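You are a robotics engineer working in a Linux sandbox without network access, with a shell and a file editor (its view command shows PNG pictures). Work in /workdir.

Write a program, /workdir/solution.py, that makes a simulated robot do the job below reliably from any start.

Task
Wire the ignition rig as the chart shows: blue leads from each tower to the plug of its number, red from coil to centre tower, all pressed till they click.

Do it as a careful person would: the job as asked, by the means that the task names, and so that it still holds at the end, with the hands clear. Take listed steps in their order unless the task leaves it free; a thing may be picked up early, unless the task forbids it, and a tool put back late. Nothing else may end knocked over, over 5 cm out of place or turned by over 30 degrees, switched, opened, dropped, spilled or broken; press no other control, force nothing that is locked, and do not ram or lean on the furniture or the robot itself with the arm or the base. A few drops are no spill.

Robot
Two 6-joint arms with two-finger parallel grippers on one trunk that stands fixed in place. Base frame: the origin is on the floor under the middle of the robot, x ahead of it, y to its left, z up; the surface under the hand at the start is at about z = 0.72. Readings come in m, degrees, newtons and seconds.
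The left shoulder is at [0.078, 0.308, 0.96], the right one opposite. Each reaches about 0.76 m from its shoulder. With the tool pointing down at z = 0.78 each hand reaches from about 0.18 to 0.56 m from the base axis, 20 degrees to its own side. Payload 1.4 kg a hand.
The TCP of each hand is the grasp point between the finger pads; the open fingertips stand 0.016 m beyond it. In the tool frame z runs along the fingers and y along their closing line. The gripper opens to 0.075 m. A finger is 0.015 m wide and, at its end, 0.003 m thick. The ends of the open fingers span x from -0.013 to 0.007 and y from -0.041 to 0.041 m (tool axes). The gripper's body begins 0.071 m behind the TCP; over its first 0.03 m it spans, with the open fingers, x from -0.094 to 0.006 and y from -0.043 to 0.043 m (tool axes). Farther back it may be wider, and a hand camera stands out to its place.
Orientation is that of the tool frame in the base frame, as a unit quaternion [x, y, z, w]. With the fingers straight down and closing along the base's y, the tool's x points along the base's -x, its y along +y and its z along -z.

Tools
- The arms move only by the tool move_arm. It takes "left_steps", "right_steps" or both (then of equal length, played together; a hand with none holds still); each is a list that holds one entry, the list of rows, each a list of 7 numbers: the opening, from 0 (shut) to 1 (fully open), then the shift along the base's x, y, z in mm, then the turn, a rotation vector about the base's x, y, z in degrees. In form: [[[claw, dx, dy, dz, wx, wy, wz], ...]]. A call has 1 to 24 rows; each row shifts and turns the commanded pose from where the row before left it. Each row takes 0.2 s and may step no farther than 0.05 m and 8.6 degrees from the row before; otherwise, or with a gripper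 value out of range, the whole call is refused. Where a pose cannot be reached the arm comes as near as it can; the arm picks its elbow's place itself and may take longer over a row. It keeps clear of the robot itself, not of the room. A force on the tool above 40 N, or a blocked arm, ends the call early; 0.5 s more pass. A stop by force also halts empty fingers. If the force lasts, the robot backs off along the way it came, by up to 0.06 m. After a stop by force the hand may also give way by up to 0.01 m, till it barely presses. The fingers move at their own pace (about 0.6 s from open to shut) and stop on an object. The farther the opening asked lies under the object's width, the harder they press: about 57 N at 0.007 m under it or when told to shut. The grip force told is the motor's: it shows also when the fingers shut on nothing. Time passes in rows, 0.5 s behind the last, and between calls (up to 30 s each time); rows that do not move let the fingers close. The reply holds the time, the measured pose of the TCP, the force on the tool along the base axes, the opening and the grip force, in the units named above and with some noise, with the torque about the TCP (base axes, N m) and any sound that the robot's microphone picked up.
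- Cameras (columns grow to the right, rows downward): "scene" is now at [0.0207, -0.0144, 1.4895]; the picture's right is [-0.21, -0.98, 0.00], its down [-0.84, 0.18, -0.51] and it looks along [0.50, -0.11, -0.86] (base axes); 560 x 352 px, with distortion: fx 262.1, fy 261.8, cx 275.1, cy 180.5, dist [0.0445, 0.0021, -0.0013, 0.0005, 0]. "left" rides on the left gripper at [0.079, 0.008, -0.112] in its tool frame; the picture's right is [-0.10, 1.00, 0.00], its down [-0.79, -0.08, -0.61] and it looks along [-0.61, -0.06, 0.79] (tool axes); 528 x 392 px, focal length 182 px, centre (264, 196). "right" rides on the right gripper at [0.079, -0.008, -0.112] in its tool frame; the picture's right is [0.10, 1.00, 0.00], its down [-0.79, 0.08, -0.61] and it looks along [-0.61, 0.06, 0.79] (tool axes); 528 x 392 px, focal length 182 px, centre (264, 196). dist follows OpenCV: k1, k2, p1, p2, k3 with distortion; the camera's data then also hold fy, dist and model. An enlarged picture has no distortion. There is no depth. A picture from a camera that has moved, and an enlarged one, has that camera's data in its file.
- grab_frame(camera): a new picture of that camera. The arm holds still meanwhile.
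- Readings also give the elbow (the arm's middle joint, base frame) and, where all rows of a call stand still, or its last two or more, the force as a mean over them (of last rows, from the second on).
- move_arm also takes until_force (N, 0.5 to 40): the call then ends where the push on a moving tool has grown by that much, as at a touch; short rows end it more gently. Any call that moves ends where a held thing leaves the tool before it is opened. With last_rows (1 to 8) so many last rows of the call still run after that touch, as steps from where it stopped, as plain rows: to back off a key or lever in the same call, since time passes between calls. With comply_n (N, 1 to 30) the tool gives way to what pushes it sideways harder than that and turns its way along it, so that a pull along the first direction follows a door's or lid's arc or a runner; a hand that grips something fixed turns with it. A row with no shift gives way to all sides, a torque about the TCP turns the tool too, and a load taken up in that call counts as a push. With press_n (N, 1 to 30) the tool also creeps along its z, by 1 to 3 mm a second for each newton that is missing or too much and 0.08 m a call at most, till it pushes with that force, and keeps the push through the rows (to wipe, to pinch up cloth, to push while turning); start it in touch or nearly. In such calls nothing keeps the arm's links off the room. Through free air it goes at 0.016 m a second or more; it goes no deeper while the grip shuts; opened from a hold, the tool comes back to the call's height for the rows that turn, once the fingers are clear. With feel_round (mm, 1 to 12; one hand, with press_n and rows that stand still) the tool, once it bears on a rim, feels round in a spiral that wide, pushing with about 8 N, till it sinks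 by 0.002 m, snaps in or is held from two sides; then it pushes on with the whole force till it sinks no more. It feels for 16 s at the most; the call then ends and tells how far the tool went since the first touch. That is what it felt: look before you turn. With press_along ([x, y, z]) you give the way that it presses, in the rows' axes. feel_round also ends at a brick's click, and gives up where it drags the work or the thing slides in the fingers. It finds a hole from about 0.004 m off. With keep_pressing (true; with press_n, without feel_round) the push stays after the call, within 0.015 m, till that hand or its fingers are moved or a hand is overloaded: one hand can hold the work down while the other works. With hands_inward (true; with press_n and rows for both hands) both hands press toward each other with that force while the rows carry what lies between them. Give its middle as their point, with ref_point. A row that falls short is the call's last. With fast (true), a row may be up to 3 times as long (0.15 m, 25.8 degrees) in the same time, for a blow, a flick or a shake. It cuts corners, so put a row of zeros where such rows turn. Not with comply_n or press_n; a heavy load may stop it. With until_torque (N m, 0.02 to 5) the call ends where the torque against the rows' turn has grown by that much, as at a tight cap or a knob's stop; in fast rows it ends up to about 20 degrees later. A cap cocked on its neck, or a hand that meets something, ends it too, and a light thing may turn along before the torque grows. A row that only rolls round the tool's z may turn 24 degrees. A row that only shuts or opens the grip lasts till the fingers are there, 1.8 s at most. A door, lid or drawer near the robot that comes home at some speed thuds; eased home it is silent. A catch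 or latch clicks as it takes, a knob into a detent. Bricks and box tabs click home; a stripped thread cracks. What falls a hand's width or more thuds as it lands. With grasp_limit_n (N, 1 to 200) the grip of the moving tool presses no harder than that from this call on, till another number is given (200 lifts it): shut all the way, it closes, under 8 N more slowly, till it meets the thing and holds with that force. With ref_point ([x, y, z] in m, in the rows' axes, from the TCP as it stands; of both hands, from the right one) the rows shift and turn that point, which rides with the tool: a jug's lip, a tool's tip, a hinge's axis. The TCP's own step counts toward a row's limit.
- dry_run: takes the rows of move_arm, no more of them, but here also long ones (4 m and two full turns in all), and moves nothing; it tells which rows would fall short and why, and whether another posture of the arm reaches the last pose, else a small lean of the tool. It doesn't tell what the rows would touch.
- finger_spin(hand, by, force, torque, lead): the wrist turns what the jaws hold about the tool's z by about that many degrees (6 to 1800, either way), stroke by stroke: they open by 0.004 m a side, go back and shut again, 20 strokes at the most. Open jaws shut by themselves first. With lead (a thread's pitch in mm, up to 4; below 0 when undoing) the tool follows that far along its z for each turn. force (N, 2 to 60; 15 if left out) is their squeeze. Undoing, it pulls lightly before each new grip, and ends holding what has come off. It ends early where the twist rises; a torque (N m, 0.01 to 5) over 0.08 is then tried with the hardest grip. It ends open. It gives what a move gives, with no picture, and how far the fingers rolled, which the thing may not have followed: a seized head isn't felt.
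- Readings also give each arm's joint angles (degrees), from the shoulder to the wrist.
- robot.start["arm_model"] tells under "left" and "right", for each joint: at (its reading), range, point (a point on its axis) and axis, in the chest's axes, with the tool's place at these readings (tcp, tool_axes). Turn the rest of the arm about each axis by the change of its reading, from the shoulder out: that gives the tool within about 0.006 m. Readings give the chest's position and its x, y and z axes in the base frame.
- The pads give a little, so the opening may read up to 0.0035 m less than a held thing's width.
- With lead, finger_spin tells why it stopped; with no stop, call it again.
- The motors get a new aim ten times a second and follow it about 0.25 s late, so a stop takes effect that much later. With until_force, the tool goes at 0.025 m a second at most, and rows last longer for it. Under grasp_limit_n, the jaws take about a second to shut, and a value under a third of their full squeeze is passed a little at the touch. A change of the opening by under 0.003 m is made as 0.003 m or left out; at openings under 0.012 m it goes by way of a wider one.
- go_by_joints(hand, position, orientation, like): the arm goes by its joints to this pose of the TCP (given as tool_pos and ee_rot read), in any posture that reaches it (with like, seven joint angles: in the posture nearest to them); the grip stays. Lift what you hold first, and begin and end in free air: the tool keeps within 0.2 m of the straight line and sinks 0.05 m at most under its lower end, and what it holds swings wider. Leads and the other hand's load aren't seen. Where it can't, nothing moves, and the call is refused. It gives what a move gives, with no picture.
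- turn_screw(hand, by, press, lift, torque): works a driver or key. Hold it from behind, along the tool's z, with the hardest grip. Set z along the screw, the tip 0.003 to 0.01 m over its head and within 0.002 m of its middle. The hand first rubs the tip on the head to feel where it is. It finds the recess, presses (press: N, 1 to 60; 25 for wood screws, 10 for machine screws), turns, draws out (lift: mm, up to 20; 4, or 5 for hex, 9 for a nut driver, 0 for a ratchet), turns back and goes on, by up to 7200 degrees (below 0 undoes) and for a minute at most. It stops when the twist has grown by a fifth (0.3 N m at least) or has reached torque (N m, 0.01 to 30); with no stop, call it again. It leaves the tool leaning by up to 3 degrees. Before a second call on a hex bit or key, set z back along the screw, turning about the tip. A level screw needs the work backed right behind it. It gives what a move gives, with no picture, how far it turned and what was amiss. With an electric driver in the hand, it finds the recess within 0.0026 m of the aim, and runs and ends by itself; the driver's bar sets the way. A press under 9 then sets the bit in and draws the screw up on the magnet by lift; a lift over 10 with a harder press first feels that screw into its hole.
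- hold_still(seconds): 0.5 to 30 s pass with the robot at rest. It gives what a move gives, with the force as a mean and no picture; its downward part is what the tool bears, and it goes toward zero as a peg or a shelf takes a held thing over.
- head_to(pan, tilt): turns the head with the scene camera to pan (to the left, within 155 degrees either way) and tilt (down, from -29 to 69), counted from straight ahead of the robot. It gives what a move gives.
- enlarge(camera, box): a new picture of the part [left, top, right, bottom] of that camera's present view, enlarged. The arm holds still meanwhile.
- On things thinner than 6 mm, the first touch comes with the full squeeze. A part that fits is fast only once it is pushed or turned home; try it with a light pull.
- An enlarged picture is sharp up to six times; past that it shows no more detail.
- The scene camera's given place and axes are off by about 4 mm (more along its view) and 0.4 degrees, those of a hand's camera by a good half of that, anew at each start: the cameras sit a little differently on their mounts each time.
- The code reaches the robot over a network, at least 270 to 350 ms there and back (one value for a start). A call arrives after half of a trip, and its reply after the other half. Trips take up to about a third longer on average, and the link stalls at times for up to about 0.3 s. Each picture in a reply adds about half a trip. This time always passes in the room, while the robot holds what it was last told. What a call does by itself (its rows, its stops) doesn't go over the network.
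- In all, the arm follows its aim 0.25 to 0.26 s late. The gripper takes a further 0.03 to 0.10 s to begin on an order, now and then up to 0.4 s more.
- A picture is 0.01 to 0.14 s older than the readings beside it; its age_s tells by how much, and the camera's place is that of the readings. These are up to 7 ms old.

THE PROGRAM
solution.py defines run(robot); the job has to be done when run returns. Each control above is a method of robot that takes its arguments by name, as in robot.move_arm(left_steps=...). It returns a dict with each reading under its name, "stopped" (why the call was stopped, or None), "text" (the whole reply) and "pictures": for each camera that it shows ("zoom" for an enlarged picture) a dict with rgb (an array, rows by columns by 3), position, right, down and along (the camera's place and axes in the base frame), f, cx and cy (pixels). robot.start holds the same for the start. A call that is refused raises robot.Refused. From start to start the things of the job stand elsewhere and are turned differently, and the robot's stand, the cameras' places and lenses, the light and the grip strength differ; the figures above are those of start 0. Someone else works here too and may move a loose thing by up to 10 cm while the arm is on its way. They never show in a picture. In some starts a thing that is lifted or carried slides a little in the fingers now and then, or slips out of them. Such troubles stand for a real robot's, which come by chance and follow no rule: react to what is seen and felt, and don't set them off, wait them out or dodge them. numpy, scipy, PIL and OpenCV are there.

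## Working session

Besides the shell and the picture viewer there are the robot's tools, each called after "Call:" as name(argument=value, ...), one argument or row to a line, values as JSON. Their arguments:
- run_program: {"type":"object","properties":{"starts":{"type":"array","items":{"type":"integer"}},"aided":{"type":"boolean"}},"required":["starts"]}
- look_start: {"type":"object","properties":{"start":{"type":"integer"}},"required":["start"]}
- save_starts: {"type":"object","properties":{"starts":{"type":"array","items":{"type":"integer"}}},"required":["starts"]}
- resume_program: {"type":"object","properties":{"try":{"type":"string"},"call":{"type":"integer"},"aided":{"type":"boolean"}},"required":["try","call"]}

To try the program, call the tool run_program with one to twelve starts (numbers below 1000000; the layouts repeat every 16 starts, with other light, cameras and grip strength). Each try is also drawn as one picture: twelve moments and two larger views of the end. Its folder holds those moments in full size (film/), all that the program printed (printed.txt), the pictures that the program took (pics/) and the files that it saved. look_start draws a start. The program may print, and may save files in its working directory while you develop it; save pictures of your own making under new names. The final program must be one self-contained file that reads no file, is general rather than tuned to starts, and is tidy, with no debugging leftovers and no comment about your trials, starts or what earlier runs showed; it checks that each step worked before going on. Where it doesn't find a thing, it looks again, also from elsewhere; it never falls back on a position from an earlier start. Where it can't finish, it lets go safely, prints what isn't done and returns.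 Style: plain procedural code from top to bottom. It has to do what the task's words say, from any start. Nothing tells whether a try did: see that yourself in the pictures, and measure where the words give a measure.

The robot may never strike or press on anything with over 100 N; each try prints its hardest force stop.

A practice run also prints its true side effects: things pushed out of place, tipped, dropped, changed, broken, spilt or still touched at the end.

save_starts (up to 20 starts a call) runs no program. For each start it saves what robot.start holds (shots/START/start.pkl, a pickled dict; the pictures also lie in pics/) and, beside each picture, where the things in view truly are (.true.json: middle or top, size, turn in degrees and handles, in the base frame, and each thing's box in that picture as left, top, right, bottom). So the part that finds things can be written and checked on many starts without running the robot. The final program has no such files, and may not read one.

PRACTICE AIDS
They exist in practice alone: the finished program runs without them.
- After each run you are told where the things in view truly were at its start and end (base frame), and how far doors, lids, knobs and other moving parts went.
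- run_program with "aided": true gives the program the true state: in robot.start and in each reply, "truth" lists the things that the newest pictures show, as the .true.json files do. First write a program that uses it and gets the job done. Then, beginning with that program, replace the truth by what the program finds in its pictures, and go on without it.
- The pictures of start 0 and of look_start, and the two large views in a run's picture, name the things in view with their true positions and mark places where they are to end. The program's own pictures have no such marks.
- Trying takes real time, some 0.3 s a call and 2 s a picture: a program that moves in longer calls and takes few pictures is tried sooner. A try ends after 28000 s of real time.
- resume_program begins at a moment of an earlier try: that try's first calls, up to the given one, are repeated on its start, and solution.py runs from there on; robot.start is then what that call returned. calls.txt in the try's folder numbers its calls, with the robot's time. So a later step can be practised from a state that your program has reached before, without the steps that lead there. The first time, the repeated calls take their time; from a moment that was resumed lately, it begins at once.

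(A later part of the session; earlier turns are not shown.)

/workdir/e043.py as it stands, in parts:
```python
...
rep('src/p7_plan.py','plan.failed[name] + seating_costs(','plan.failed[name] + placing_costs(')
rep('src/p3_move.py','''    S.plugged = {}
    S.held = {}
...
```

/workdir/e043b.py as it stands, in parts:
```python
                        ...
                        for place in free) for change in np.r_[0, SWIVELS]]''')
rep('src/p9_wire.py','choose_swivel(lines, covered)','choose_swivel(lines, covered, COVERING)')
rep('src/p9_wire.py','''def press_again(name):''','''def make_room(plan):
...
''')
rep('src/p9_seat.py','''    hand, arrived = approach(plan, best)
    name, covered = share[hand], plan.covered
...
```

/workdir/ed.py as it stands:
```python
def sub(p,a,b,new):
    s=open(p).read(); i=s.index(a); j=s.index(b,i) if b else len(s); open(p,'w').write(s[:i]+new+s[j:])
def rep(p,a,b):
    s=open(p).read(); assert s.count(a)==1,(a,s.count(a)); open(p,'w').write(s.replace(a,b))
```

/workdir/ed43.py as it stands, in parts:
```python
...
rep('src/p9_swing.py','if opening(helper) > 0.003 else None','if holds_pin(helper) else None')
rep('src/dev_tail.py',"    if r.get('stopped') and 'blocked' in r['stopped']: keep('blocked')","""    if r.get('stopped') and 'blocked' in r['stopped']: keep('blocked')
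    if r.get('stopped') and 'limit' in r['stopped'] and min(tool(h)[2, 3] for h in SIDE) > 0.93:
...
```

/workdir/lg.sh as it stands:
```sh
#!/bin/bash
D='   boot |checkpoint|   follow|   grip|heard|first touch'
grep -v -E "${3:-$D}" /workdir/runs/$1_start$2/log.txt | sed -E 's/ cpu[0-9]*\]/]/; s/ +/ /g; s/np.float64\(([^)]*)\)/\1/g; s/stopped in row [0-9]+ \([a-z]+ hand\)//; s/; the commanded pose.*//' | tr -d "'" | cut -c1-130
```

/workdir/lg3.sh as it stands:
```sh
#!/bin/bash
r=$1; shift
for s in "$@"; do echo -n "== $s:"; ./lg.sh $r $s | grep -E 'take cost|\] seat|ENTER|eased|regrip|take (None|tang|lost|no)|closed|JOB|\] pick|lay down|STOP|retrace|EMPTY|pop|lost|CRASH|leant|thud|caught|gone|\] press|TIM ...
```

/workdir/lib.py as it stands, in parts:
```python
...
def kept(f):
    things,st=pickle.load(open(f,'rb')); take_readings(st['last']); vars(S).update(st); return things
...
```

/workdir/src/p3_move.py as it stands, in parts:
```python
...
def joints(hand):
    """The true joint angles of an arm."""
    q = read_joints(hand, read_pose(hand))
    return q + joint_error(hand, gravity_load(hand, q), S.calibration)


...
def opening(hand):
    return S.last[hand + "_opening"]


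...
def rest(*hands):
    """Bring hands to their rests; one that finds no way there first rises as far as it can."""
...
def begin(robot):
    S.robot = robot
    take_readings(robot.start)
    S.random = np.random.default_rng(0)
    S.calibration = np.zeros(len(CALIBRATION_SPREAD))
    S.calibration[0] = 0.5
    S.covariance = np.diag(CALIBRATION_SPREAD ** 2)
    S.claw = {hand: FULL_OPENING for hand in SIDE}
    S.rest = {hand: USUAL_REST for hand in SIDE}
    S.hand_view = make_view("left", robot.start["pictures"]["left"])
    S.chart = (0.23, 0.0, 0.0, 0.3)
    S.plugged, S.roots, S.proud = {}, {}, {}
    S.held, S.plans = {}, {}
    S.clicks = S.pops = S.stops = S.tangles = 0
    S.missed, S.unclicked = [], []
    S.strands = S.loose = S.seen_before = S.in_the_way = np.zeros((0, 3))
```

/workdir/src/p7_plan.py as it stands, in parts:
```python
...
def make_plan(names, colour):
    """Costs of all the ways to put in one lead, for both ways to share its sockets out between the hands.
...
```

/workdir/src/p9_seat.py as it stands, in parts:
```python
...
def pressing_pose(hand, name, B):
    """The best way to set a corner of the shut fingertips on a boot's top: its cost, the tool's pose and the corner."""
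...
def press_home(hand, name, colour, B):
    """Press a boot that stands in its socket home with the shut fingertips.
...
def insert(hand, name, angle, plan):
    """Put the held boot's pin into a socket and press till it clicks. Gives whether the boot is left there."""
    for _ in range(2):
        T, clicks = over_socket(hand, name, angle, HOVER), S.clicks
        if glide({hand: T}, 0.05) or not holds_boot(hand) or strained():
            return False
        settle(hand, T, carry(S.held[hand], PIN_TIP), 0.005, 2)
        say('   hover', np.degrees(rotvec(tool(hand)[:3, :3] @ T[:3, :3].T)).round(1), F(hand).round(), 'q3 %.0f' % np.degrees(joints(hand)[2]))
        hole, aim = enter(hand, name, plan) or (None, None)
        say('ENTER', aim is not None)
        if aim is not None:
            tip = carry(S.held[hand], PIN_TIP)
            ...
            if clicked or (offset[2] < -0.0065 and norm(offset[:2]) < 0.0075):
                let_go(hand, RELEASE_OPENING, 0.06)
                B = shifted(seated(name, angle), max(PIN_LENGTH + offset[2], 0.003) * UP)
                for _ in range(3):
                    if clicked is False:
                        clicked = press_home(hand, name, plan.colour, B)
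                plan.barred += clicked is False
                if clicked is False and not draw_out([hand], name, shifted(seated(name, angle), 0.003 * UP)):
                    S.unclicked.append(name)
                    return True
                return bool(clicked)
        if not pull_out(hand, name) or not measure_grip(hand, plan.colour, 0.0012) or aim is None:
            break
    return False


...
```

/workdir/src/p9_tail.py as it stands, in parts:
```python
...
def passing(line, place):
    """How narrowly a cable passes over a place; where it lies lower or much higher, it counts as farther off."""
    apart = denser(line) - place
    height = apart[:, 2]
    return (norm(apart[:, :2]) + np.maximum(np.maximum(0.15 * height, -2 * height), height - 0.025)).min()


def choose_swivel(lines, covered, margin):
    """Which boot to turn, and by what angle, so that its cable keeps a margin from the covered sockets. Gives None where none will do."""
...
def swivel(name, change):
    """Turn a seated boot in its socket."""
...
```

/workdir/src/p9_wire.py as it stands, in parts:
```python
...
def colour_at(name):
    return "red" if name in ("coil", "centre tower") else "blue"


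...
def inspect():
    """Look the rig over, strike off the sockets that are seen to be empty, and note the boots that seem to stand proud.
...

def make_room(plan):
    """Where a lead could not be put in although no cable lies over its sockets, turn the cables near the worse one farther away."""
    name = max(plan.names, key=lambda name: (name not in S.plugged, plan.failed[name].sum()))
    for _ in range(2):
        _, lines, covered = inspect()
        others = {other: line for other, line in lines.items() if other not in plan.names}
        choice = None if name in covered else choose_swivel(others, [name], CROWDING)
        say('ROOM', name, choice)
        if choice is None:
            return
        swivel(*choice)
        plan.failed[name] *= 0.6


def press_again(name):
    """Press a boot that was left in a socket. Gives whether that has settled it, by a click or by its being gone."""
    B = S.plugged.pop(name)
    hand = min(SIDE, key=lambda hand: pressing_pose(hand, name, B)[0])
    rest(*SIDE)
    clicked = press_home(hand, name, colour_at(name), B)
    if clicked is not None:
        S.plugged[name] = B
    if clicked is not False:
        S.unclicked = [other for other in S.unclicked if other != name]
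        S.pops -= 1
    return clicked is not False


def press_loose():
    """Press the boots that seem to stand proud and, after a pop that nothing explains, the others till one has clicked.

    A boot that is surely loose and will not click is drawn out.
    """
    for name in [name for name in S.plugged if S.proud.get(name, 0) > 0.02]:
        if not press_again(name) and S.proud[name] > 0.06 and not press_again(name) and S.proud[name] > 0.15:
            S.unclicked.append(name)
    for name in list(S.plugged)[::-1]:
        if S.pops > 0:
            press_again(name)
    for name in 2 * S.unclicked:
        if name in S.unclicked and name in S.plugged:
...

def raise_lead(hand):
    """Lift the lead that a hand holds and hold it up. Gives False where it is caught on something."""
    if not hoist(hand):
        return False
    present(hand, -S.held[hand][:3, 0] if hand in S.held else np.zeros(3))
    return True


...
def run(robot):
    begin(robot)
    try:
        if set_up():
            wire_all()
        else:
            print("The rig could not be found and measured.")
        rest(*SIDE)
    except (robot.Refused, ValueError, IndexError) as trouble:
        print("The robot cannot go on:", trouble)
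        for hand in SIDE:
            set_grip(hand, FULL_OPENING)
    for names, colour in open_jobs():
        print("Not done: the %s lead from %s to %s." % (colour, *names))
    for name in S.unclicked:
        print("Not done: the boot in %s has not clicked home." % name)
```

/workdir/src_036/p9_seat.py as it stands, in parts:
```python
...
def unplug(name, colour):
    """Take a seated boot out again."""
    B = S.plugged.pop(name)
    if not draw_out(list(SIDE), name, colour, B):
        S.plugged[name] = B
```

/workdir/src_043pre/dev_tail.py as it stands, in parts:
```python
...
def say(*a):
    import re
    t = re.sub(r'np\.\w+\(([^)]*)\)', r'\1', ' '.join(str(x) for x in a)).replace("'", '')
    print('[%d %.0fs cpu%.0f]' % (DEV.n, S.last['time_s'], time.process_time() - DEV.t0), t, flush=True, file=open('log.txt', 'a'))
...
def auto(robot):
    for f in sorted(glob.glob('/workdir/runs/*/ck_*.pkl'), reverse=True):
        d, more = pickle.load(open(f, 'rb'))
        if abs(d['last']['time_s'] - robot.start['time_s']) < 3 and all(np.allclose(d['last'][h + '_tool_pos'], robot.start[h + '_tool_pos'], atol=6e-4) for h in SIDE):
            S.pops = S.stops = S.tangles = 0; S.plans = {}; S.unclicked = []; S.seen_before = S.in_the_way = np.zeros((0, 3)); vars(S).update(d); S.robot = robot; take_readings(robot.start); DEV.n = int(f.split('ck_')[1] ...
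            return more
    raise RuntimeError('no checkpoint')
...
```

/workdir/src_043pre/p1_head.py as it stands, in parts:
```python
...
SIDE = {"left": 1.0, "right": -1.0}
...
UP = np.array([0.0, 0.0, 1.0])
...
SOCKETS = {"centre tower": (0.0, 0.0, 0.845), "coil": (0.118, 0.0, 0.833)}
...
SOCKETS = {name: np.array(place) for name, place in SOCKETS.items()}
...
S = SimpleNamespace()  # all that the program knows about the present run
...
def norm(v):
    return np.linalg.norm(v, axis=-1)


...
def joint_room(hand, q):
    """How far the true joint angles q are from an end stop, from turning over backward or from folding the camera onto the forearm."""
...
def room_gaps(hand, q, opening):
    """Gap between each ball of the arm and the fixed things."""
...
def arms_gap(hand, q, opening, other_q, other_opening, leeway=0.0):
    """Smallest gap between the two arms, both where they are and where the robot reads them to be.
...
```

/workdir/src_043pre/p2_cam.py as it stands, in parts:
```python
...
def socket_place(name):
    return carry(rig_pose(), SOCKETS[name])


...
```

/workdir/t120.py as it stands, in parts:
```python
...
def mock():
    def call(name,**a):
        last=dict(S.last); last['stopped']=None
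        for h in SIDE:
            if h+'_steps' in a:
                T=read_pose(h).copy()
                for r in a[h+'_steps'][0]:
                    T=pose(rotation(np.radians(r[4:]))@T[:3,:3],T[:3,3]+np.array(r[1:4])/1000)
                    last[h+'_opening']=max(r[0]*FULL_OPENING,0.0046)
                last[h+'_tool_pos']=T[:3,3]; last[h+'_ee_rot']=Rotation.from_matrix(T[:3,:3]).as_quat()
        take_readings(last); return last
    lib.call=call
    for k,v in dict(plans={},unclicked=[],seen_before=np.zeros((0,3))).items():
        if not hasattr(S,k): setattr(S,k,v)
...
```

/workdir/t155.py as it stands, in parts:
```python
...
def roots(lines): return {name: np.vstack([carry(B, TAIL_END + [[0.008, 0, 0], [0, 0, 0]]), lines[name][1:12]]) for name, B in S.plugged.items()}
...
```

```bash
cd /workdir; for f in runs/0{38,39,40,42}_start*/log.txt; do grep -H "SWIVEL" $f | sed -E 's/runs.//; s/.log.txt//; s/ cpu[0-9]+//; s/ +/ /g' | cut -c1-150; done; for s in 040_start85 040_start88 040_start91 042_start97 042_start103 042_start106; do echo == $s; grep -A3 -B0 "come away" runs/$s/log.txt >/dev/null; awk '/COVERED|ENTER False/{n++} /ENTER True/{n=0} /\] inspect/{if(n>=3){print; n=0}}' runs/$s/log.txt | sed -E 's/ cpu[0-9]+//; s/\{.*//' | cut -c1-170; done
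```

```text
038_start60:[956 1911s] SWIVEL plug 6 left [-23. -60. -81.] None [-7. 2. 1.] [0.01, 0.0, 0.27] 0.0097
038_start60:[1425 2809s] SWIVEL plug 4 left [ -97. -40. -102.] stopped in row 5 (left hand): the torque grew by the amount asked; the commanded pose i
038_start60:[1454 2868s] SWIVEL plug 4 left [ -94. -40. -103.] stopped in row 6 (left hand): the torque grew by the amount asked; the commanded pose i
038_start60:[1490 2934s] SWIVEL plug 4 left [ -97. -40. -135.] None [-11. 4. 3.] [0.04, -0.09, 0.25] 0.0099
038_start62:[1272 2524s] SWIVEL plug 5 left [-128. 40. -89.] None [-4. 5. 4.] [0.12, 0.06, -0.14] 0.0104
038_start62:[1307 2588s] SWIVEL plug 5 left [-89. 60. -31.] None [ 6. -3. 0.] [0.09, -0.02, -0.22] 0.0103
038_start62:[1340 2645s] SWIVEL tower 5 right [ 33. 80. 111.] None [-6. -4. 2.] [0.08, -0.08, -0.15] 0.0101
038_start63:[930 1818s] SWIVEL plug 6 right [ 19. -60. -39.] None [-5. -7. 1.] [0.01, 0.07, 0.24] 0.0099
038_start63:[1213 2325s] SWIVEL plug 2 right [112. -80. 33.] None [-7. -4. 5.] [0.04, 0.05, 0.28] 0.0106
038_start64:[998 1616s] SWIVEL tower 1 right [-76. 80. 4.] None [-10. -2. -0.] [0.02, -0.08, -0.17] 0.0109
038_start67:[1485 2801s] SWIVEL plug 3 right [-26. 40. 12.] None [2. 4. 7.] [0.03, 0.05, -0.34] 0.0112
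038_start67:[1516 2857s] SWIVEL plug 3 right [11. 60. 69.] None [-3. -2. 3.] [0.02, 0.01, -0.26] 0.0101
038_start67:[1547 2911s] SWIVEL tower 3 right [ 9. 80. 88.] None [0. 5. 2.] [-0.07, 0.02, -0.22] 0.0109
039_start80:[279 565s] SWIVEL plug 1 right [ 76. -80. -3.] None [-11. -2. 0.] [0.07, 0.0, 0.12] 0.0108
040_start89:[1961 3796s] SWIVEL tower 6 right [ 88. -60. 58.] stopped in row 14 (right hand): the torque grew by the amount asked; the commanded pose 
040_start92:[763 1476s] SWIVEL tower 5 right [131. -40. 92.] None [5. 1. 7.] [-0.11, 0.17, 0.13] 0.0104
040_start92:[796 1534s] SWIVEL plug 5 left [-137. 60. -78.] None [-2. 3. 2.] [0.08, 0.08, -0.18] 0.0102
040_start92:[838 1608s] SWIVEL plug 5 left [ -76. -60. -134.] None [-8. 6. 1.] [-0.04, -0.03, 0.1] 0.01
040_start92:[869 1663s] SWIVEL tower 5 right [ 92. 60. 151.] None [3. 3. 5.] [0.01, -0.08, -0.18] 0.0105
042_start102:[1248 2251s] SWIVEL plug 5 left [-169. 60. -126.] [-1. -2. -1.] [-0.04, -0.14, -0.48] 0.0106
042_start96:[1491 2895s] SWIVEL centre tower right [-17. 80. 61.] [3. 2. 7.] [-0.08, 0.36, -0.39] 0.0107
042_start97:[1025 2052s] SWIVEL tower 5 right [ 33. 80. 112.] [4. 3. 5.] [-0.18, -0.13, -0.15] 0.0102
042_start98:[603 1100s] SWIVEL plug 2 right [131. -60. 72.] [-7. -1. 3.] [-0.09, 0.04, 0.14] 0.0101
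042_start98:[630 1153s] SWIVEL plug 2 right [ 73. 60. 132.] [4. 2. 8.] [0.08, -0.16, -0.22] 0.0106
== 040_start85
[1010 2002s] inspect [288, 120, 276, 270, 54, 66, 6] [] 
== 040_start88
[1701 3305s] inspect [288, 288, 204, 306, 306, 288, 294, 288, 84, 216, 30, 264] [tower 4] 
== 040_start91
== 042_start97
[1553 3050s] inspect [228, 108, 300, 306, 168, 0, 288, 264] [] 
== 042_start103
[1055 2119s] inspect [276, 270, 294, 294, 300, 306, 6] [] 
== 042_start106
[2016 3740s] inspect [246, 0, 294, 294, 240, 306, 294, 108, 24, 246, 90] [tower 3] 
[2826 4980s] inspect [234, 294, 180, 252, 288, 306, 294, 192, 306, 288, 282, 276, 108] [] 
```

```bash
cd /workdir; cat > t156.py <<'E'
from lib import *
os.environ['SAY']=''
for f,name in (('042_start106/keep_2826','tower 4'),('040_start85/keep_1010','tower 6'),('042_start97/keep_1553','tower 3'),('042_start103/keep_1055','tower 6')):
    views,lines=kept(glob.glob('runs/'+f+'_rig*')[0])
    print(f,[n for n in SOCKETS if n not in S.plugged],{n:round(passing(l,socket_place(name)),3) for n,l in lines.items() if passing(l,socket_place(name))<0.05})
    os.environ['SAY']='1' if '106' in f else ''
    t=time.time(); print(choose_swivel({n:l for n,l in lines.items() if n[-1]!=name[-1]},[name],CROWDING),time.time()-t)
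E
python3 t156.py; for s in 040_start85:1010 042_start97:1553 042_start103:1055; do grep "\] seat [lr]" runs/${s%:*}/log.txt | awk -v n=${s#*:} '{c=substr($1,2)+0; if(c<n && c>n-200) print}' | cut -c1-120; done
```

```text
042_start106/keep_2826 ['tower 4'] {'tower 1': np.float64(0.019), 'tower 2': np.float64(0.044), 'coil': np.float64(0.034), 'centre tower': np.float64(0.041), 'tower 3': np.float64(0.044), 'plug 3': np.float64(0.044)}
   swivel? tower 1 -80.0 near 0.84 -> 0.64 cost 26.3
   swivel? tower 1 -60.0 near 0.84 -> 0.83 cost 20.2
   swivel? tower 1 -40.0 near 0.84 -> 0.97 cost 20.8
   swivel? tower 1 40.0 near 0.84 -> 0.42 cost 18.5
   swivel? tower 1 60.0 near 0.84 -> 0.27 cost 17.9
   swivel? tower 1 80.0 near 0.84 -> 0.18 cost 17.9
   swivel? tower 2 -80.0 near 0.39 -> 0.11 cost 19.4
   swivel? tower 2 -60.0 near 0.39 -> 0.11 cost 19.3
   swivel? tower 2 -40.0 near 0.39 -> 0.16 cost -0.2
   swivel? tower 2 40.0 near 0.39 -> 0.79 cost 1.9
   swivel? tower 2 60.0 near 0.39 -> 0.95 cost 2.6
   swivel? tower 2 80.0 near 0.39 -> 0.98 cost 3.4
   swivel? coil -80.0 near 0.57 -> 0.90 cost 22.0
   swivel? coil -60.0 near 0.57 -> 0.81 cost 21.3
   swivel? coil -40.0 near 0.57 -> 0.59 cost 0.7
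   swivel? coil 40.0 near 0.57 -> 0.57 cost 0.9
   swivel? coil 60.0 near 0.57 -> 0.57 cost 20.6
   swivel? coil 80.0 near 0.57 -> 0.57 cost 20.6
   swivel? centre tower -80.0 near 0.44 -> 0.76 cost 1.8
   swivel? centre tower -60.0 near 0.44 -> 0.94 cost 2.6
   swivel? centre tower -40.0 near 0.44 -> 0.88 cost 2.4
   swivel? centre tower 40.0 near 0.44 -> 0.31 cost 0.2
   swivel? centre tower 60.0 near 0.44 -> 0.34 cost 0.2
   swivel? centre tower 80.0 near 0.44 -> 0.40 cost 0.4
   swivel? tower 3 -80.0 near 0.38 -> 0.17 cost 19.8
   swivel? tower 3 -60.0 near 0.38 -> 0.18 cost 19.3
   swivel? tower 3 -40.0 near 0.38 -> 0.22 cost 0.1
   swivel? tower 3 40.0 near 0.38 -> 0.71 cost 2.2
   swivel? tower 3 60.0 near 0.38 -> 0.92 cost 2.9
   swivel? tower 3 80.0 near 0.38 -> 1.00 cost 3.2
   swivel? plug 3 -80.0 near 0.39 -> 0.32 cost 20.2
   swivel? plug 3 -60.0 near 0.39 -> 0.36 cost 1.4
   swivel? plug 3 -40.0 near 0.39 -> 0.40 cost 0.8
   swivel? plug 3 40.0 near 0.39 -> 0.25 cost 0.2
   swivel? plug 3 60.0 near 0.39 -> 0.22 cost 0.2
   swivel? plug 3 80.0 near 0.39 -> 0.23 cost 0.0
('tower 2', np.float64(-0.6981317007977318)) 1.1256954669952393
040_start85/keep_1010 ['centre tower', 'coil', 'tower 4', 'plug 4', 'tower 3', 'plug 3', 'plug 6'] {'tower 6': np.float64(0.025)}
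None 0.00033211708068847656
042_start97/keep_1553 ['centre tower', 'coil', 'tower 4', 'plug 4', 'tower 3', 'plug 3'] {'tower 5': np.float64(0.046), 'plug 6': np.float64(0.014), 'tower 6': np.float64(0.014)}
('tower 6', np.float64(-0.6981317007977318)) 0.3280153274536133
042_start103/keep_1055 ['centre tower', 'coil', 'tower 4', 'plug 4', 'tower 3', 'plug 3', 'tower 6'] {'plug 5': np.float64(0.019), 'tower 5': np.float64(0.019)}
('plug 5', np.float64(0.6981317007977318)) 0.3258342742919922
[890 1811s cpu234] seat right tower 6 {left: -20.0, right: 20.0} cost 1.6 [-24. -19.   8.]
[930 1868s cpu235] seat left plug 6 {left: -20.0, right: 20.0} cost 1.4 [22. -1.  1.]
[950 1897s cpu236] seat left plug 6 {left: 70.0, right: 20.0} cost 3.4 [26. -2. -1.]
[968 1924s cpu237] seat left plug 6 {left: -20.0, right: 20.0} cost 7.3 [32. -2.  5.]
[1464 2882s cpu310] seat left tower 3 {left: 10.0, right: -30.0} cost 1.7 [49. 15.  8.]
[1483 2910s cpu311] seat left tower 3 {left: 80.0, right: 110.0} cost 3.1 [47. 16. 11.]
[1504 2941s cpu312] seat left tower 3 {left: 10.0, right: -30.0} cost 7.6 [46. 16. 10.]
[915 1887s cpu223] seat left plug 6 {left: 60.0, right: 90.0} cost 6.7 [ 19. -30.   1.]
[985 2002s cpu228] seat right tower 6 {left: 60.0, right: 90.0} cost 3.5 [ -7. -48.  -1.]
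[999 2021s cpu229] seat right tower 6 {left: 60.0, right: -20.0} cost 7.5 [ -8. -51.  -0.]
[1013 2037s cpu230] seat right tower 6 {left: 60.0, right: 10.0} cost 10.5 [ -7. -47.   1.]
```

```bash
cd /workdir; cat > e043c.py <<'E'
from ed import *
sub('src/p9_wire.py','def make_room(plan):','def raise_lead(hand):','''def make_room(plan):
    """Where a lead could not be put in although no cable lies over its sockets, turn the boots near the worse one away from it."""
    name = max(plan.names, key=lambda name: (name not in S.plugged, plan.failed[name].sum()))
    for _ in range(2):
        _, lines, covered = inspect()
        apart = {other: norm(root - socket_place(name) - 0.03 * UP).min() for other, root in S.roots.items() if other not in plan.names}
        choices = (choose_swivel({other: lines[other]}, [name], CROWDING) for other in sorted(apart, key=apart.get))
        choice = None if name in covered else next(filter(None, choices), None)
        say('ROOM', name, choice)
        if choice is None:
            return
        swivel(*choice)
        plan.failed[name] *= 0.6


def press_again(name):
    """Press a boot that was left in a socket. Gives whether that has settled it, by a click or by its being gone."""
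    B = S.plugged.pop(name)
    hand = min(SIDE, key=lambda hand: pressing_pose(hand, name, B)[0])
    rest(*SIDE)
    clicked = press_home(hand, name, colour_at(name), B)
    if clicked is not None:
        S.plugged[name] = B
    if clicked is not False:
        S.unclicked.discard(name)
        S.pops -= 1
    return clicked is not False


def unclicked():
    return [name for name in S.plugged if name in S.unclicked]


def press_loose():
    """Press the boots that seem to stand proud and, after a pop that nothing explains, the others till one has clicked.

    A boot that is surely loose and will not click is drawn out.
    """
    for name in [name for name in S.plugged if S.proud.get(name, 0) > 0.02]:
        if not press_again(name) and S.proud[name] > 0.06 and not press_again(name) and S.proud[name] > 0.15:
            S.unclicked.add(name)
    for name in list(S.plugged)[::-1]:
        if S.pops > 0:
            press_again(name)
    for _ in range(2):
        for name in unclicked():
            press_again(name)
    S.pops = 0
    if unclicked():
        unplug(unclicked()[0])


''')
rep('src/p9_wire.py','    for name in S.unclicked:\n','    for name in unclicked():\n')
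rep('src/p3_move.py','S.missed, S.unclicked = [], []','S.missed, S.unclicked = [], set()')
rep('src/p9_seat.py','S.unclicked.append(name)','S.unclicked.add(name)')
rep('src/p9_seat.py','''Gives whether the boot is left there."""
''','''Gives whether the boot is left there."""
    S.unclicked.discard(name)
''')
rep('src/dev_tail.py','S.unclicked = [];','S.unclicked = set(); S.roots = {}; S.proud = {};')
rep('t120.py','plans={},unclicked=[],','plans={},roots={},proud={},')
rep('t120.py','    lib.call=call\n','    lib.call=call; S.unclicked=set()\n')
E
python3 e043c.py; cat > t157.py <<'E'
from t120 import *
import traceback
os.environ['SAY']='1'
_say=lib.say
lib.say=lambda *a: None if str(a[0]).startswith('   swivel?') or str(a[0]).startswith('   way') else _say(*a)
def load(f):
    views,lines=kept(glob.glob('runs/'+f+'_rig*')[0]); mock(); S.plans={}
    lib.survey=lambda *a: views; lib.look=lambda *a: views[0]
for f,n in (('042_start106/keep_2826',4),('040_start85/keep_1010',6),('042_start97/keep_1553',3),('042_start103/keep_1055',6)):
    load(f); print('==',f)
    lib.swivel=lambda *a: print('SWIVEL',a)
    plan=make_plan(('tower %d'%n,'plug %d'%n),'blue'); plan.failed['tower %d'%n]+=1
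    t=time.time(); make_room(plan); print(round(time.time()-t,1))
for f,answers in (('042_start100/keep_2659',[True]),('042_start100/keep_2659',[False]*9),('042_start104/keep_2034',[False]*9),('042_start102/keep_1953',[None,False,False]),('042_start106/keep_2239',[])):
    load(f); print('==',f, 'pops',S.pops)
    it=iter(answers)
    lib.press_home=lambda hand,name,*a: (print('PRESS',hand,name),next(it))[1]
    lib.unplug=lambda name: print('UNPLUG',name)
    inspect(); press_loose(); print(S.unclicked,S.pops,len(S.plugged))
E
python3 t157.py 2>&1 | cut -c1-200
```

```text
== 042_start106/keep_2826
   holes plug 1 [0.16 0.22 0.24 0.29 0.33]
   holes plug 2 [0.14 0.2  0.2  0.26 0.32]
   holes plug 6 [0.   0.12 0.23 0.27 0.33]
   holes plug 4 [0.11 0.21 0.21 0.29 0.31]
   proud {}
inspect [294, 234, 252, 180, 288, 306, 192, 294, 288, 306, 276, 282, 108] [] {'t1': -115, 'p1': -14, 'cr': -45, 'cl': -110, 'p2': -95, 't2': -130, 'p5': 30, 'p6': -20, 't6': -14, 't5': 70, 't3': -105,
ROOM tower 4 ('centre tower', np.float64(0.6981317007977318))
SWIVEL ('centre tower', np.float64(0.6981317007977318))
   holes plug 1 [0.16 0.22 0.24 0.29 0.33]
   holes plug 2 [0.14 0.2  0.2  0.26 0.32]
   holes plug 6 [0.   0.12 0.23 0.27 0.33]
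   holes plug 4 [0.11 0.21 0.21 0.29 0.31]
   proud {}
inspect [294, 234, 252, 180, 288, 306, 192, 294, 288, 306, 276, 282, 108] [] {'p1': -14, 'cl': -110, 'p2': -95, 't2': -130, 'p5': 30, 'p6': -20, 't6': -14, 't5': 70, 't3': -105, 'p3': -70, 'p4': -155,
ROOM tower 4 ('centre tower', np.float64(0.6981317007977318))
SWIVEL ('centre tower', np.float64(0.6981317007977318))
13.6
== 040_start85/keep_1010
   proud {}
inspect [120, 288, 276, 270, 66, 54, 6] [] {'p1': 5, 't1': -50, 'p2': 130, 't2': -80, 'p5': 59, 't5': 124, 't6': 25}
ROOM plug 6 None
3.3
== 042_start97/keep_1553
   proud {}
inspect [108, 228, 300, 306, 168, 168, 264, 288] [] {'t1': 9, 'p1': 10, 't2': -100, 'p2': -59, 'p5': -10, 't5': 106, 'p6': -145, 't6': 130}
ROOM tower 3 ('tower 6', np.float64(-0.6981317007977318))
SWIVEL ('tower 6', np.float64(-0.6981317007977318))
   proud {}
inspect [108, 228, 300, 306, 168, 168, 264, 288] [] {'t1': 9, 'p1': 10, 't2': -100, 'p2': -59, 'p5': -25, 't5': 106, 'p6': -145, 't6': 130}
ROOM tower 3 ('tower 6', np.float64(-0.6981317007977318))
SWIVEL ('tower 6', np.float64(-0.6981317007977318))
8.4
== 042_start103/keep_1055
   proud {}
inspect [276, 270, 294, 294, 300, 306, 6] [] {'t1': -9, 'p1': -10, 'p2': 129, 't2': -145, 'p5': -125, 't5': 145, 'p6': 35}
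ROOM tower 6 ('plug 5', np.float64(0.6981317007977318))
SWIVEL ('plug 5', np.float64(0.6981317007977318))
   proud {}
inspect [276, 270, 294, 294, 300, 306, 6] [] {'t1': -9, 'p1': -10, 'p2': 129, 't2': -145, 't5': 145, 'p6': 35, 'p5': -125}
ROOM tower 6 ('plug 5', np.float64(1.0471975511965976))
SWIVEL ('plug 5', np.float64(1.0471975511965976))
7.1
== 042_start100/keep_2659 pops 0
   holes plug 4 [0.2  0.22 0.22 0.31 0.31]
   proud {'plug 1': np.float64(0.21)}
inspect [204, 186, 126, 174, 282, 30, 306, 138, 210, 288, 102, 0, 210] [] {'t1': -45, 'p1': 80, 'p2': 120, 't2': -40, 'p5': -135, 't5': -80, 't6': 160, 'p6': -70, 'cr': 0, 'cl': -5, 't3': -9, 't4': -5
PRESS left plug 1
set() 0 13
== 042_start100/keep_2659 pops 0
   holes plug 4 [0.2  0.22 0.22 0.31 0.31]
   proud {'plug 1': np.float64(0.21)}
inspect [204, 186, 126, 174, 282, 30, 306, 138, 210, 288, 102, 0, 210] [] {'t1': -45, 'p1': 80, 'p2': 120, 't2': -40, 'p5': -135, 't5': -80, 't6': 160, 'p6': -70, 'cr': 0, 'cl': -5, 't3': -9, 't4': -5
PRESS left plug 1
PRESS left plug 1
PRESS left plug 1
PRESS left plug 1
UNPLUG plug 1
{'plug 1'} 0 13
== 042_start104/keep_2034 pops 0
   proud {'plug 2': np.float64(0.02), 'tower 3': np.float64(0.14)}
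inspect [42, 270, 96, 288, 60, 156, 216, 78, 306, 288, 294, 6] [] {'t1': -20, 'p1': -105, 'p2': -74, 't2': -89, 't5': 149, 'p5': -125, 'p6': -20, 't6': 14, 'cr': 45, 'cl': 50, 't3': 75, 'p3': 75}
PRESS right tower 3
PRESS right tower 3
set() 0 12
== 042_start102/keep_1953 pops 0
   proud {'tower 6': np.float64(0.01), 'centre tower': np.float64(0.02), 'coil': np.float64(0.06)}
inspect [300, 294, 300, 306, 306, 294, 0, 96, 294, 0] [] {'p1': 29, 't1': -14, 'p2': -35, 't2': -115, 't5': 135, 'p5': -130, 'p6': -10, 't6': 0, 'cr': 5, 'cl': 5}
PRESS right centre tower
PRESS right coil
PRESS right coil
set() 0 9
== 042_start106/keep_2239 pops 0
   holes plug 1 [0.15 0.26 0.27 0.28 0.33]
   holes plug 2 [0.17 0.19 0.21 0.25 0.3 ]
   proud {}
inspect [216, 138, 306, 72, 288, 258, 192, 306, 168, 228, 42, 174] [] {'t1': -105, 'p1': -14, 'cr': -80, 'cl': -125, 'p2': -90, 't2': -140, 'p5': 30, 'p6': -20, 't6': -14, 't5': 70, 't3': -109, 'p3': 
set() 0 12
```

```bash
cd /workdir; ./lg3.sh 042 105 | fold -w 200; grep -c "STOP" runs/04[02]_start*/log.txt | sed 's/runs.//; s/.log.txt//' | tr '\n' ' '; grep -h "leant" runs/04[02]_start*/log.txt | sed -E 's/.*\] //' | cut -c1-150 | sed -E 's/[0-9]+/N/g' | sort | uniq -c
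```

```text
== 105: @69 pick L blue -2.6 [0.11 0.08 0.78] @77 JOB1 t1.6  OK t1.9g t0.1  OK @152 RP1 -20,-20 0.9 l-27 ETeF p0.4 @195 LT1 -20,-20 0.6 l22 ETeT @235 pick L blue -3.3 [0.14 0.12 0.77] @246 JOB2 t1.8  
OK t2.5g t5.1  OK @321 RP2 -130,140 6.0 l42 ETeF p1.0 @355 regrip L T 1.7 [ 81 -12 -6.] [-10 20.] [-0.9 0 -0.4] closed 0.0 closed 0.0 closed 0.0 @390 regripped [ 88 -12 -8.] 0.0103 @390 regrip L T 0.9
 [ 88 -12 -8.] [-10 20.] [-0.7 0.3 -0.6] closed 0.0061  @422 regripped [86 33 41.] 0.0097 @422 regrip L T 3.0 [86 33 41.] [-10 20.] [-0.8 -0.4 -0.4] closed 0.0 closed 0.0 closed 0.0 @459 regripped [86
 41 46.] 0.0097 closed 0.0086 t3.0g t2.6g tinf t0.2  OK @566 RP2 -140,130 1.7 l46 ETeF ETeF p0.8 @624 LT2 -140,130 1.0 l-19 ETeT @671 pick L blue 2.9 [0.03 0.26 0.73] @679 JOB5 t4.1  OK t1.6  OK @744 
LP5 80,100 3.3 l59 ET @758 STOP : the arm was blockedeF p1.5 @788 RT5 80,100 2.3 l51 FAILTF @790 RT5 80,130 6.7 l51 ETeT @862 pick L red 3.5 [0.15 0.34 0.74] @871 JOB, t0.6 closed 0.0088  OK t0.0  OK 
@947 Lcentre T-140,-70 1.9 l-19 ETeT @966 Rcoil -140,-70 1.8 l-42 ETeT @1014 pick R blue 2.0 [ 0.09 -0.23 0.79] @1026 JOB6 @1043 take tangled lay @1086 pick R blue 1.6 [ 0.06 -0.24 0.78] @1095 JOB6 @1
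112 take tangled lay leanR5 leanR5 @1148 pick L blue 3.2 [0.03 0.28 0.73] @1157 JOB6 t0.4  OK t2.9  OK @1236 LP6 0,0 2.9 l60 ETeF p0.8 @1273 RT6 0,0 1.3 l-24 EF FAILTF @1288 RT6 0,30 5.8 l-32 ETeF p0.
4 @1343 pick R blue 0.2 [ 0.2 -0.24 0.76] @1353 JOB3 t2.5  OK t5.1 t0.7  OK @1428 RP3 80,110 1.8 l30 ETeF p0.6 @1466 LT3 80,110 1.4 l33 ETeF p1.0 p0.3 @1514 STOP  58 N p0.3 @1532 STOP  42 N closed 0.0
084 FAILTF @1570 LT3 50,110 6.1 l45 ETeF p0.8 @1622 pick L blue -0.0 [0.11 0.15 0.77] @1631 JOB4 t1.4 retrace 475 484 t3.1  OK t1.3 closed 0.0088  OK @1738 LP4 -30,-10 1.8 l50 ETeF p0.6 @1777 RT4 -30,
-10 0.6 l-42 ETeF p0.9 EMPTY P5 @1820 JOB5  @1847 STOP  43 N retrace 72 706 tinf @1853 STOP : the arm was blocked retrace 199 316 @1854 STOP  40 N tinf @1861 STOP  40 N retrace 188 550 tinf @1869 STOP
  43 N retrace 101 530 tinf @1877 STOP  40 N retrace 60 558 tinf t0.3  OK @1910 RT5 -130,130 3.8 l18 EF FAILTF @1925 LT5 -140,0 6.5 l-23 ETeT @1944 RP5 -140,0 2.4 l5 ETeF p0.5 p0.2 p0.3  @2042 STOP  4
0 N @2043 STOP  40 N @2045 STOP  43 N  FAILTF @2076 RP5 -140,30 6.8 l-0 ETeT p1.4 p0.9 p0.9 @2181 STOP  42 N p0.9 @2202 STOP  47 N p1.2 @2222 STOP  40 N p1.2 @2241 STOP  40 N p1.0 @2262 STOP  41 N p0.
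9 @2282 STOP  42 N p.1 @2301 STOP  40 N p0.9 @2321 STOP  42 N p1.1 @2343 STOP  43 N p0.9 @2363 STOP  43 N p0.9 @2383 STOP  43 N p0.9 @2403 STOP  43 N
040_start84:1 040_start85:6 040_start86:2 040_start87:1 040_start88:1 040_start89:6 040_start90:3 040_start91:10 040_start92:4 040_start93:3 040_start94:2 040_start95:2 042_start100:11 042_start101:0 042_start102:10 042_start103:8 042_start104:5 042_start105:24 042_start106:10 042_start107:0 042_start96:2 042_start97:3 042_start98:9 042_start99:2      15 {the left forearm leant on something, up to N N: }
      2 {the right forearm leant on something, up to N N: }
```

```bash
cd /workdir; for f in runs/04[02]_start*/log.txt; do grep -H -B2 "leant" $f | sed -E 's/runs.//; s/.log.txt//; s/ cpu[0-9]+//; s/ +/ /g' | cut -c1-150; done | head -70
```

```text
040_start86-[85 204s] follow [0.81] [-2.4 -1. 1. ] [-0. 1. 14.]
040_start86-[86 204s] follow [0.8] [-0.1 0.2 -0. ] [ 1. -1. 2.]
040_start86:[88 208s] {the left forearm leant on something, up to 4 N: }
040_start86:[89 210s] {the left forearm leant on something, up to 4 N: }
040_start86:[90 211s] {the left forearm leant on something, up to 4 N: }
040_start86:[91 212s] {the left forearm leant on something, up to 4 N: }
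040_start86-[92 212s] follow [0.7] [-0.6 -8. -2.1] [-1. 1. 9.]
040_start86-[93 212s] follow [0.75] [-1.8 -0.8 0.9] [-0. 0. 8.]
040_start86:[94 214s] {the left forearm leant on something, up to 4 N: }
040_start86:[95 215s] {the left forearm leant on something, up to 4 N: }
040_start86-[95 215s] closed 0.0
040_start86:[96 217s] {the left forearm leant on something, up to 4 N: }
042_start105-[1115 2365s] {heard: thud}
042_start105-[1118 2374s] come away right
042_start105:[1120 2377s] {the right forearm leant on something, up to 5 N: }
042_start105:[1121 2391s] {the right forearm leant on something, up to 5 N: }
042_start96-[804 1556s] follow [0.66] [-0.1 -0.1 0.2] [ 0. -0. -2.]
042_start96-[804 1556s] again True [ 23.9 -22.4 -0.4]
042_start96:[805 1560s] {the left forearm leant on something, up to 13 N: }
042_start96:[806 1561s] {the left forearm leant on something, up to 14 N: }
042_start96:[807 1562s] {the left forearm leant on something, up to 17 N: }
042_start96:[808 1564s] {the left forearm leant on something, up to 21 N: }
042_start96:[809 1564s] {the left forearm leant on something, up to 25 N: }
042_start96:[810 1566s] {the left forearm leant on something, up to 26 N: }
042_start96-[810 1566s] closed 0.0333
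042_start96:[811 1568s] {the left forearm leant on something, up to 25 N: }
--
042_start96-[815 1568s] follow [0.87] [ 0.2 -0.3 -0.1] [ 0. -0. 0.]
042_start96-[815 1568s] again True [ 25.2 -17.6 3. ]
042_start96:[816 1574s] {the left forearm leant on something, up to 24 N: }
```

```bash
cd /workdir; sed -n 1,140p src/p9_swing.py; awk '{c=substr($1,2)+0; if(c>=775 && c<=835) print}' runs/042_start96/log.txt | sed -E 's/ cpu[0-9]+//; s/ +/ /g' | cut -c1-140; cat > t158.py <<'E'
from lib import *
for f in sorted(glob.glob('runs/042_start96/keep_08[01]*.pkl'))+sorted(glob.glob('runs/040_start86/keep_009[2-3]*.pkl')):
    kept(f); ql,qr=joints('left'),joints('right')
    print(f[5:],np.degrees(ql).round(),'room %.2f'%joint_room('left',ql),'arms %.3f'%arms_gap('left',ql,opening('left'),qr,opening('right')),'room %.3f'%room_gaps('left',ql,0.03).min(),room_gaps('left',ql,0.03).argmin(), 'unfold %.2f'%(np.arccos(np.cos(ql[4])*np.sin(ql[5]))))
E
python3 t158.py
```

```text
# ---------------------------------------------------------------- changing an awkward grip
# The free hand pinches the boot's pin and turns the boot about its tail between the other hand's opened fingers.

PINCHES = np.array([pose(turn(2, around) @ turn(1, -np.pi / 2 - along) @ turn(2, flip), [0, 0, 0.0235]) @ pose(np.eye(3), [0.002, 0, -0.01])
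                    for around in np.radians(np.arange(-75, 76, 25)) for along in np.radians([10, 22, 35, 55]) for flip in (0, np.pi)])


def turning_grip(hand, new, fraction):
    """The grip some way from the present one to a new one, a little deeper and farther from the barrel."""
    old = S.held[hand][:3, :3].T
    R = rotation(np.asarray(fraction)[..., None] * rotvec(new[..., :3, :3] @ old.T)) @ old
    return pose(R, GRIP_POINT - [0.0035, 0, 0]) @ pose(np.eye(3), 0.007 * UP) @ inverse(PAD)


def posture_costs(hand, T):
    """Joint angles for the tool's poses, and what it costs that they are near their ends."""
    q = joints_for(hand, T)
    room = np.minimum(joint_room(hand, q), np.nan_to_num(q[..., 2]) - 0.35)
    return np.nan_to_num(q), 30 * np.maximum(0.25 - room, 0) ** 2 + 99 * (room < 0.07)


def meeting_costs(hand, T, pinching, cable):
    """How near the arms come to their end stops, each other, the bench and a cable, and how they hide the boot between them."""
    poses, q, cost, gaps = {hand: T, OTHER[hand]: pinching}, {}, 0, []
    for arm in SIDE:
        q[arm], awkward = posture_costs(arm, poses[arm])
        body = body_balls(arm, q[arm])
        gaps += [room_gaps(arm, q[arm], PINCH_OPENING).min(1) - 0.01, strand_gap(arm, q[arm], PINCH_OPENING), sight_gap(*cable, *body)]
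        sight = sight_gap((poses[OTHER[arm]] @ mount(OTHER[arm]))[:, :3, 3], T[:, :3, 3], *body)
        cost = cost + awkward + 100 * np.clip(0.015 - sight, 0, 0.02)
    gap = np.min(gaps + [arms_gap("left", q["left"], PINCH_OPENING, q["right"], PINCH_OPENING, 0.009)], 0)
    return cost + 200 * np.maximum(0.018 - gap, 0) + 99 * (gap < 0.006)


def turning_places(hand, anchor):
    """Random poses of a hand that leave the cable of its boot nearly straight, the two ends of that cable, and the costs."""
    count = 20000
    if anchor is None:
        near, cost = holding_places(hand, count, 0.0, [0.05, 0.07, 0.02])
        far, cost = near - 0.2 * UP, cost + 10 * off_table(near) + 12 * np.maximum(1.22 - near[:, 2], 0)
    else:
        far, span = np.tile(carry(anchor, TAIL_END - [0.03, 0, 0]), (count, 1)), S.random.uniform(0.14, 0.195, (count, 1))
        near = far + span * unit(UP + S.random.normal(0, 0.6, (count, 3)))
        cost = 20 * (0.195 - span[:, 0]) + 30 * np.maximum(0.93 - near[:, 2], 0)
    axis = unit(unit(near - far) + S.random.normal(0, 0.7, (count, 3)))
    B = frame(np.cross(axis, S.random.normal(size=(count, 3))), axis, near) @ pose(np.eye(3), [0.03, 0, 0] - TAIL_END)
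    T = B @ inverse(S.held[hand])
    q, awkward = posture_costs(hand, T)
    cost = cost + awkward + 1.5 * (1 - dot(axis, unit(near - far))) + 0.2 * norm(q - joints(hand))
    index = np.argsort(cost + S.random.uniform(0, 1.5, count))[:1500]
    return T[index], np.array([near[index], far[index]]), cost[index]


def choose_turn(hand, anchor, grip_cost):
    """The cheapest way to change a grip: its cost, where the hand holds the boot, the pinch and the new grip."""
    helper, pinches = OTHER[hand], S.held[hand] @ PINCHES
    T, cable, cost = turning_places(hand, anchor)
    cost = cost[:, None] + 0.5 * posture_costs(helper, backed(T[:, None] @ pinches, STAND_OFF))[1] + 2 * np.maximum(0.5 + PINCHES[:, 2, 2], 0)
    t, p = cheapest(cost + posture_costs(helper, T[:, None] @ pinches)[1], 3000, 4.0)
    cost, start = cost[t, p], meeting_costs(hand, T[t], T[t] @ pinches[p], cable[:, t])
    k, = cheapest(cost + start, 400, 2.0)
    T, cable, p, cost = T[t[k]], cable[:, t[k]], p[k], cost[k]
    start = np.maximum(start[k], meeting_costs(hand, T, backed(T @ pinches[p], STAND_OFF), cable))
    grip_cost = grip_cost + 0.3 * norm(rotvec(GRIPS[:, :3, :3] @ S.held[hand][:3, :3]))
    awkward = posture_costs(helper, T[:, None] @ inverse(GRIPS) @ PINCHES[p, None])[1]
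    k, g = cheapest((cost + start)[:, None] + grip_cost + awkward, 1200, 4.0)
    on_the_way = [meeting_costs(hand, T[k], T[k] @ inverse(turning_grip(hand, GRIPS[g], fraction)) @ PINCHES[p[k]], cable[:, k])
                  for fraction in (0.25, 0.5, 0.75, 1.0)]
    cost = cost[k] + grip_cost[g] + np.max([start[k]] + on_the_way, 0)
    i = cost.argmin()
    return SimpleNamespace(cost=cost[i], pose=T[k[i]], pinch=PINCHES[p[k[i]]], index=g[i], cable=cable[:, k[i]])


def holds_pin(hand):
    return 0.003 < opening(hand) < 0.008


def pinch_pin(hand, colour, B, pinch):
    """Pinch the pin of a held boot, again where the fingertips meet the barrel or slide off. Gives the boot's pose, or None."""
    B = close_in(hand, colour, B, pinch, 0.004)
    for _ in range(2):
        if B is not None and not (holds_pin(hand) and opening(hand) > 0.0056):
            back, along_pin = (0.002, 0.002) if opening(hand) > 0.006 else (-0.0025, -0.001)
            pinch = shifted(backed(pinch, back), along_pin * UP)
            B = shut_again(hand, colour, B, pinch)
    return B if holds_pin(hand) else None


def turn_boot(hand, colour, B, new):
    """Open a hand, turn the boot by its pinched pin and shut the hand on its tail again. Gives whether the hand has it."""
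    helper = OTHER[hand]
    pinch, grips = inverse(B) @ tool(helper), turning_grip(hand, new, np.r_[0, eased(22)])
    path = reachable(helper, B @ inverse(S.held.pop(hand)) @ inverse(grips) @ pinch)
    set_grip(hand, PINCH_OPENING)
    if len(path):
        play({helper: path})
    B = tool(helper) @ inverse(pinch)
    grip = GRIPS[norm(rotvec(inverse(B @ GRIPS)[:, :3, :3] @ tool(hand)[:3, :3])).argmin()]
    say('   turned', opening(helper), F(helper).round(), ((B @ grip - tool(hand))[:3, 3] * 1000).round())
    if not holds_pin(helper) or not close_by(hand, B @ grip):
        return False
    B = shut_on_tail(hand, colour, B, grip)
    if holds_pin(helper) and not holds_boot(hand):
        let_go(hand, TAKE_OPENING, 0.04)
        B = close_in(hand, colour, tool(helper) @ inverse(pinch), grip, 0.005)
    if B is not None and holds_boot(hand):
        S.held[hand] = inverse(tool(hand)) @ B
    return hand in S.held


def regrip(hand, plan, anchor):
    """Change a hand's grip on its boot with the help of the free hand; anchor is the lead's other boot if that is plugged."""
    helper, turning = OTHER[hand], choose_turn(hand, anchor, grip_costs(plan, hand, 2 * REGRIP_COST))
    say('regrip', hand, anchor is not None, 'cost %.1f' % turning.cost, np.degrees(rotvec(S.held[hand][:3, :3].T)).round(), np.degrees([LEANS[turning.index], TILTS[turning.index]]).round(), turning.pinch[:3, 2].round(1))
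    needs = hanging(hand) if anchor is None else carrying(plan)
    if turning.cost > 50 or not carry_to(hand, joints_for(hand, turning.pose), needs) or strained():
        return

    def off_cable(q):
        return [sight_gap(*turning.cable, *arm_balls(helper, q[helper], PINCH_OPENING)) - 0.06]

    S.claw[helper], B = PINCH_OPENING, tool(hand) @ S.held[hand]
    if not travel({helper: joints_for(helper, backed(B @ turning.pinch, STAND_OFF))}, 0.15, off_cable):
        return
    B = pinch_pin(helper, plan.colour, B, turning.pinch)
    if B is None or turn_boot(hand, plan.colour, B, GRIPS[turning.index]):
        let_go(helper, PINCH_OPENING, STAND_OFF)
        travel({helper: S.rest[helper]}, extra=off_cable)
        measure_grip(hand, plan.colour, 0.003)
        say('regripped', np.degrees(rotvec(S.held[hand][:3, :3].T)).round(), opening(hand))
    elif holds_pin(helper):
        let_go(hand, TAKE_OPENING, STAND_OFF)
        rest(hand)
        put_down(helper, anchor)
    else:  # the lead has slipped away and may hang on the open fingers
        let_go(helper, TAKE_OPENING, STAND_OFF)
        come_away(hand)

[776 1519s] boot 0.74 12
[776 1519s] boot 0.14 0
[776 1519s] boot 0.20 0
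[776 1519s] boot 0.20 0
[776 1519s] boot 0.18 0
[776 1519s] boot 0.17 0
[776 1519s] boot 0.07 0
[776 1519s] boot 0.15 0
[776 1519s] boot -0.04 0
[776 1519s] boot 0.10 0
[776 1519s] boot -0.01 0
[776 1519s] boot 0.04 0
[776 1519s] boot -0.10 0
[776 1519s] scan [(0.74, 66)] [66, 30, 66] 
[777 1519s] in the way 0.0
[777 1519s] take cost 1.1 False [-20. 30.]
[782 1534s] follow [0.88 0.43 0.02] [ 9.6 4.9 -5.9] [-3. 3. -2.]
[784 1534s] follow [0.9 0.46] [-0.1 0.9 -0. ] [-0. 0. -0.]
[787 1540s] follow [0.95] [-3.3 -1.9 2.5] [ 0. -1. -0.]
[788 1540s] follow [0.94] [ 0.5 -0.1 -0.2] [-0. 0. -0.]
[791 1545s] closed 0.033
[793 1546s] follow [0.91] [-15.3 -0.9 3.6] [ 3. -1. 8.]
[794 1546s] follow [0.92] [-0.6 0.2 0.4] [ 0. -0. 0.]
[794 1546s] again True [ 10.5 -15.2 2.4]
[800 1554s] closed 0.033
[802 1556s] follow [0.81] [-14.8 -2.7 5.3] [ 2. -2. 7.]
[803 1556s] follow [0.7] [-10.5 2.4 7.4] [ 0. 8. -24.]
[804 1556s] follow [0.66] [-0.1 -0.1 0.2] [ 0. -0. -2.]
[804 1556s] again True [ 23.9 -22.4 -0.4]
[805 1560s] {the left forearm leant on something, up to 13 N: }
[806 1561s] {the left forearm leant on something, up to 14 N: }
[807 1562s] {the left forearm leant on something, up to 17 N: }
[808 1564s] {the left forearm leant on something, up to 21 N: }
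[809 1564s] {the left forearm leant on something, up to 25 N: }
[810 1566s] {the left forearm leant on something, up to 26 N: }
[810 1566s] closed 0.0333
[811 1568s] {the left forearm leant on something, up to 25 N: }
[813 1568s] follow [ 0.72 -0.01] [-24.2 8.7 5.6] [ 2. -9. 30.]
[814 1568s] follow [0.86] [-4.2 3.7 3.5] [ 3. 3. -0.]
[815 1568s] follow [0.87] [ 0.2 -0.3 -0.1] [ 0. -0. 0.]
[815 1568s] again True [ 25.2 -17.6 3. ]
[816 1574s] {the left forearm leant on something, up to 24 N: }
[819 1577s] closed 0.033
[821 1581s] retrace 276 284
[829 1597s] boot 0.70 31
[829 1597s] boot 0.25 0
[829 1597s] boot 0.23 0
[829 1597s] boot 0.19 0
[829 1597s] boot 0.18 0
[829 1597s] boot 0.15 0
[829 1597s] boot 0.09 0
[829 1597s] boot 0.14 0
[829 1597s] boot 0.08 0
[829 1597s] boot -0.06 0
[829 1597s] boot -0.03 0
[829 1597s] boot 0.09 0
[829 1597s] boot -0.13 0
[829 1597s] boot -0.00 0
[829 1597s] boot -0.00 0
[829 1597s] boot -0.02 0
[829 1597s] scan [(0.7, 180)] [180, 6, 48] 
[830 1597s] in the way 0.0
[830 1597s] take cost 3.0 False [ 0. 30.]
[835 1612s] follow [0.91 0.89 0.78] [-2.7 7.1 4.1] [-0. -1. 1.]
042_start96/keep_0802_hand.pkl [ 27.  17. 101.   6.  87. -25.] room 1.18 arms 0.039 room 0.111 48 unfold 1.59
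042_start96/keep_0803_hand.pkl [ 27.  17. 101.   6.  87. -25.] room 1.18 arms 0.039 room 0.111 48 unfold 1.59
042_start96/keep_0804_hand.pkl [ 27.  16. 101.   6.  87. -25.] room 1.18 arms 0.039 room 0.111 48 unfold 1.59
042_start96/keep_0813_hand.pkl [30. 31. 74. 30. 98. -9.] room 0.93 arms 0.015 room 0.101 48 unfold 1.55
042_start96/keep_0814_hand.pkl [30. 31. 74. 30. 98. -9.] room 0.93 arms 0.015 room 0.101 48 unfold 1.55
042_start96/keep_0815_hand.pkl [30. 31. 74. 30. 98. -9.] room 0.93 arms 0.015 room 0.101 48 unfold 1.55
040_start86/keep_0092_hand.pkl [ 37.  20.  96. -38.  91.  28.] room 0.85 arms 0.002 room 0.109 48 unfold 1.58
040_start86/keep_0093_hand.pkl [ 37.  20.  96. -38.  91.  28.] room 0.85 arms 0.002 room 0.109 48 unfold 1.58
```

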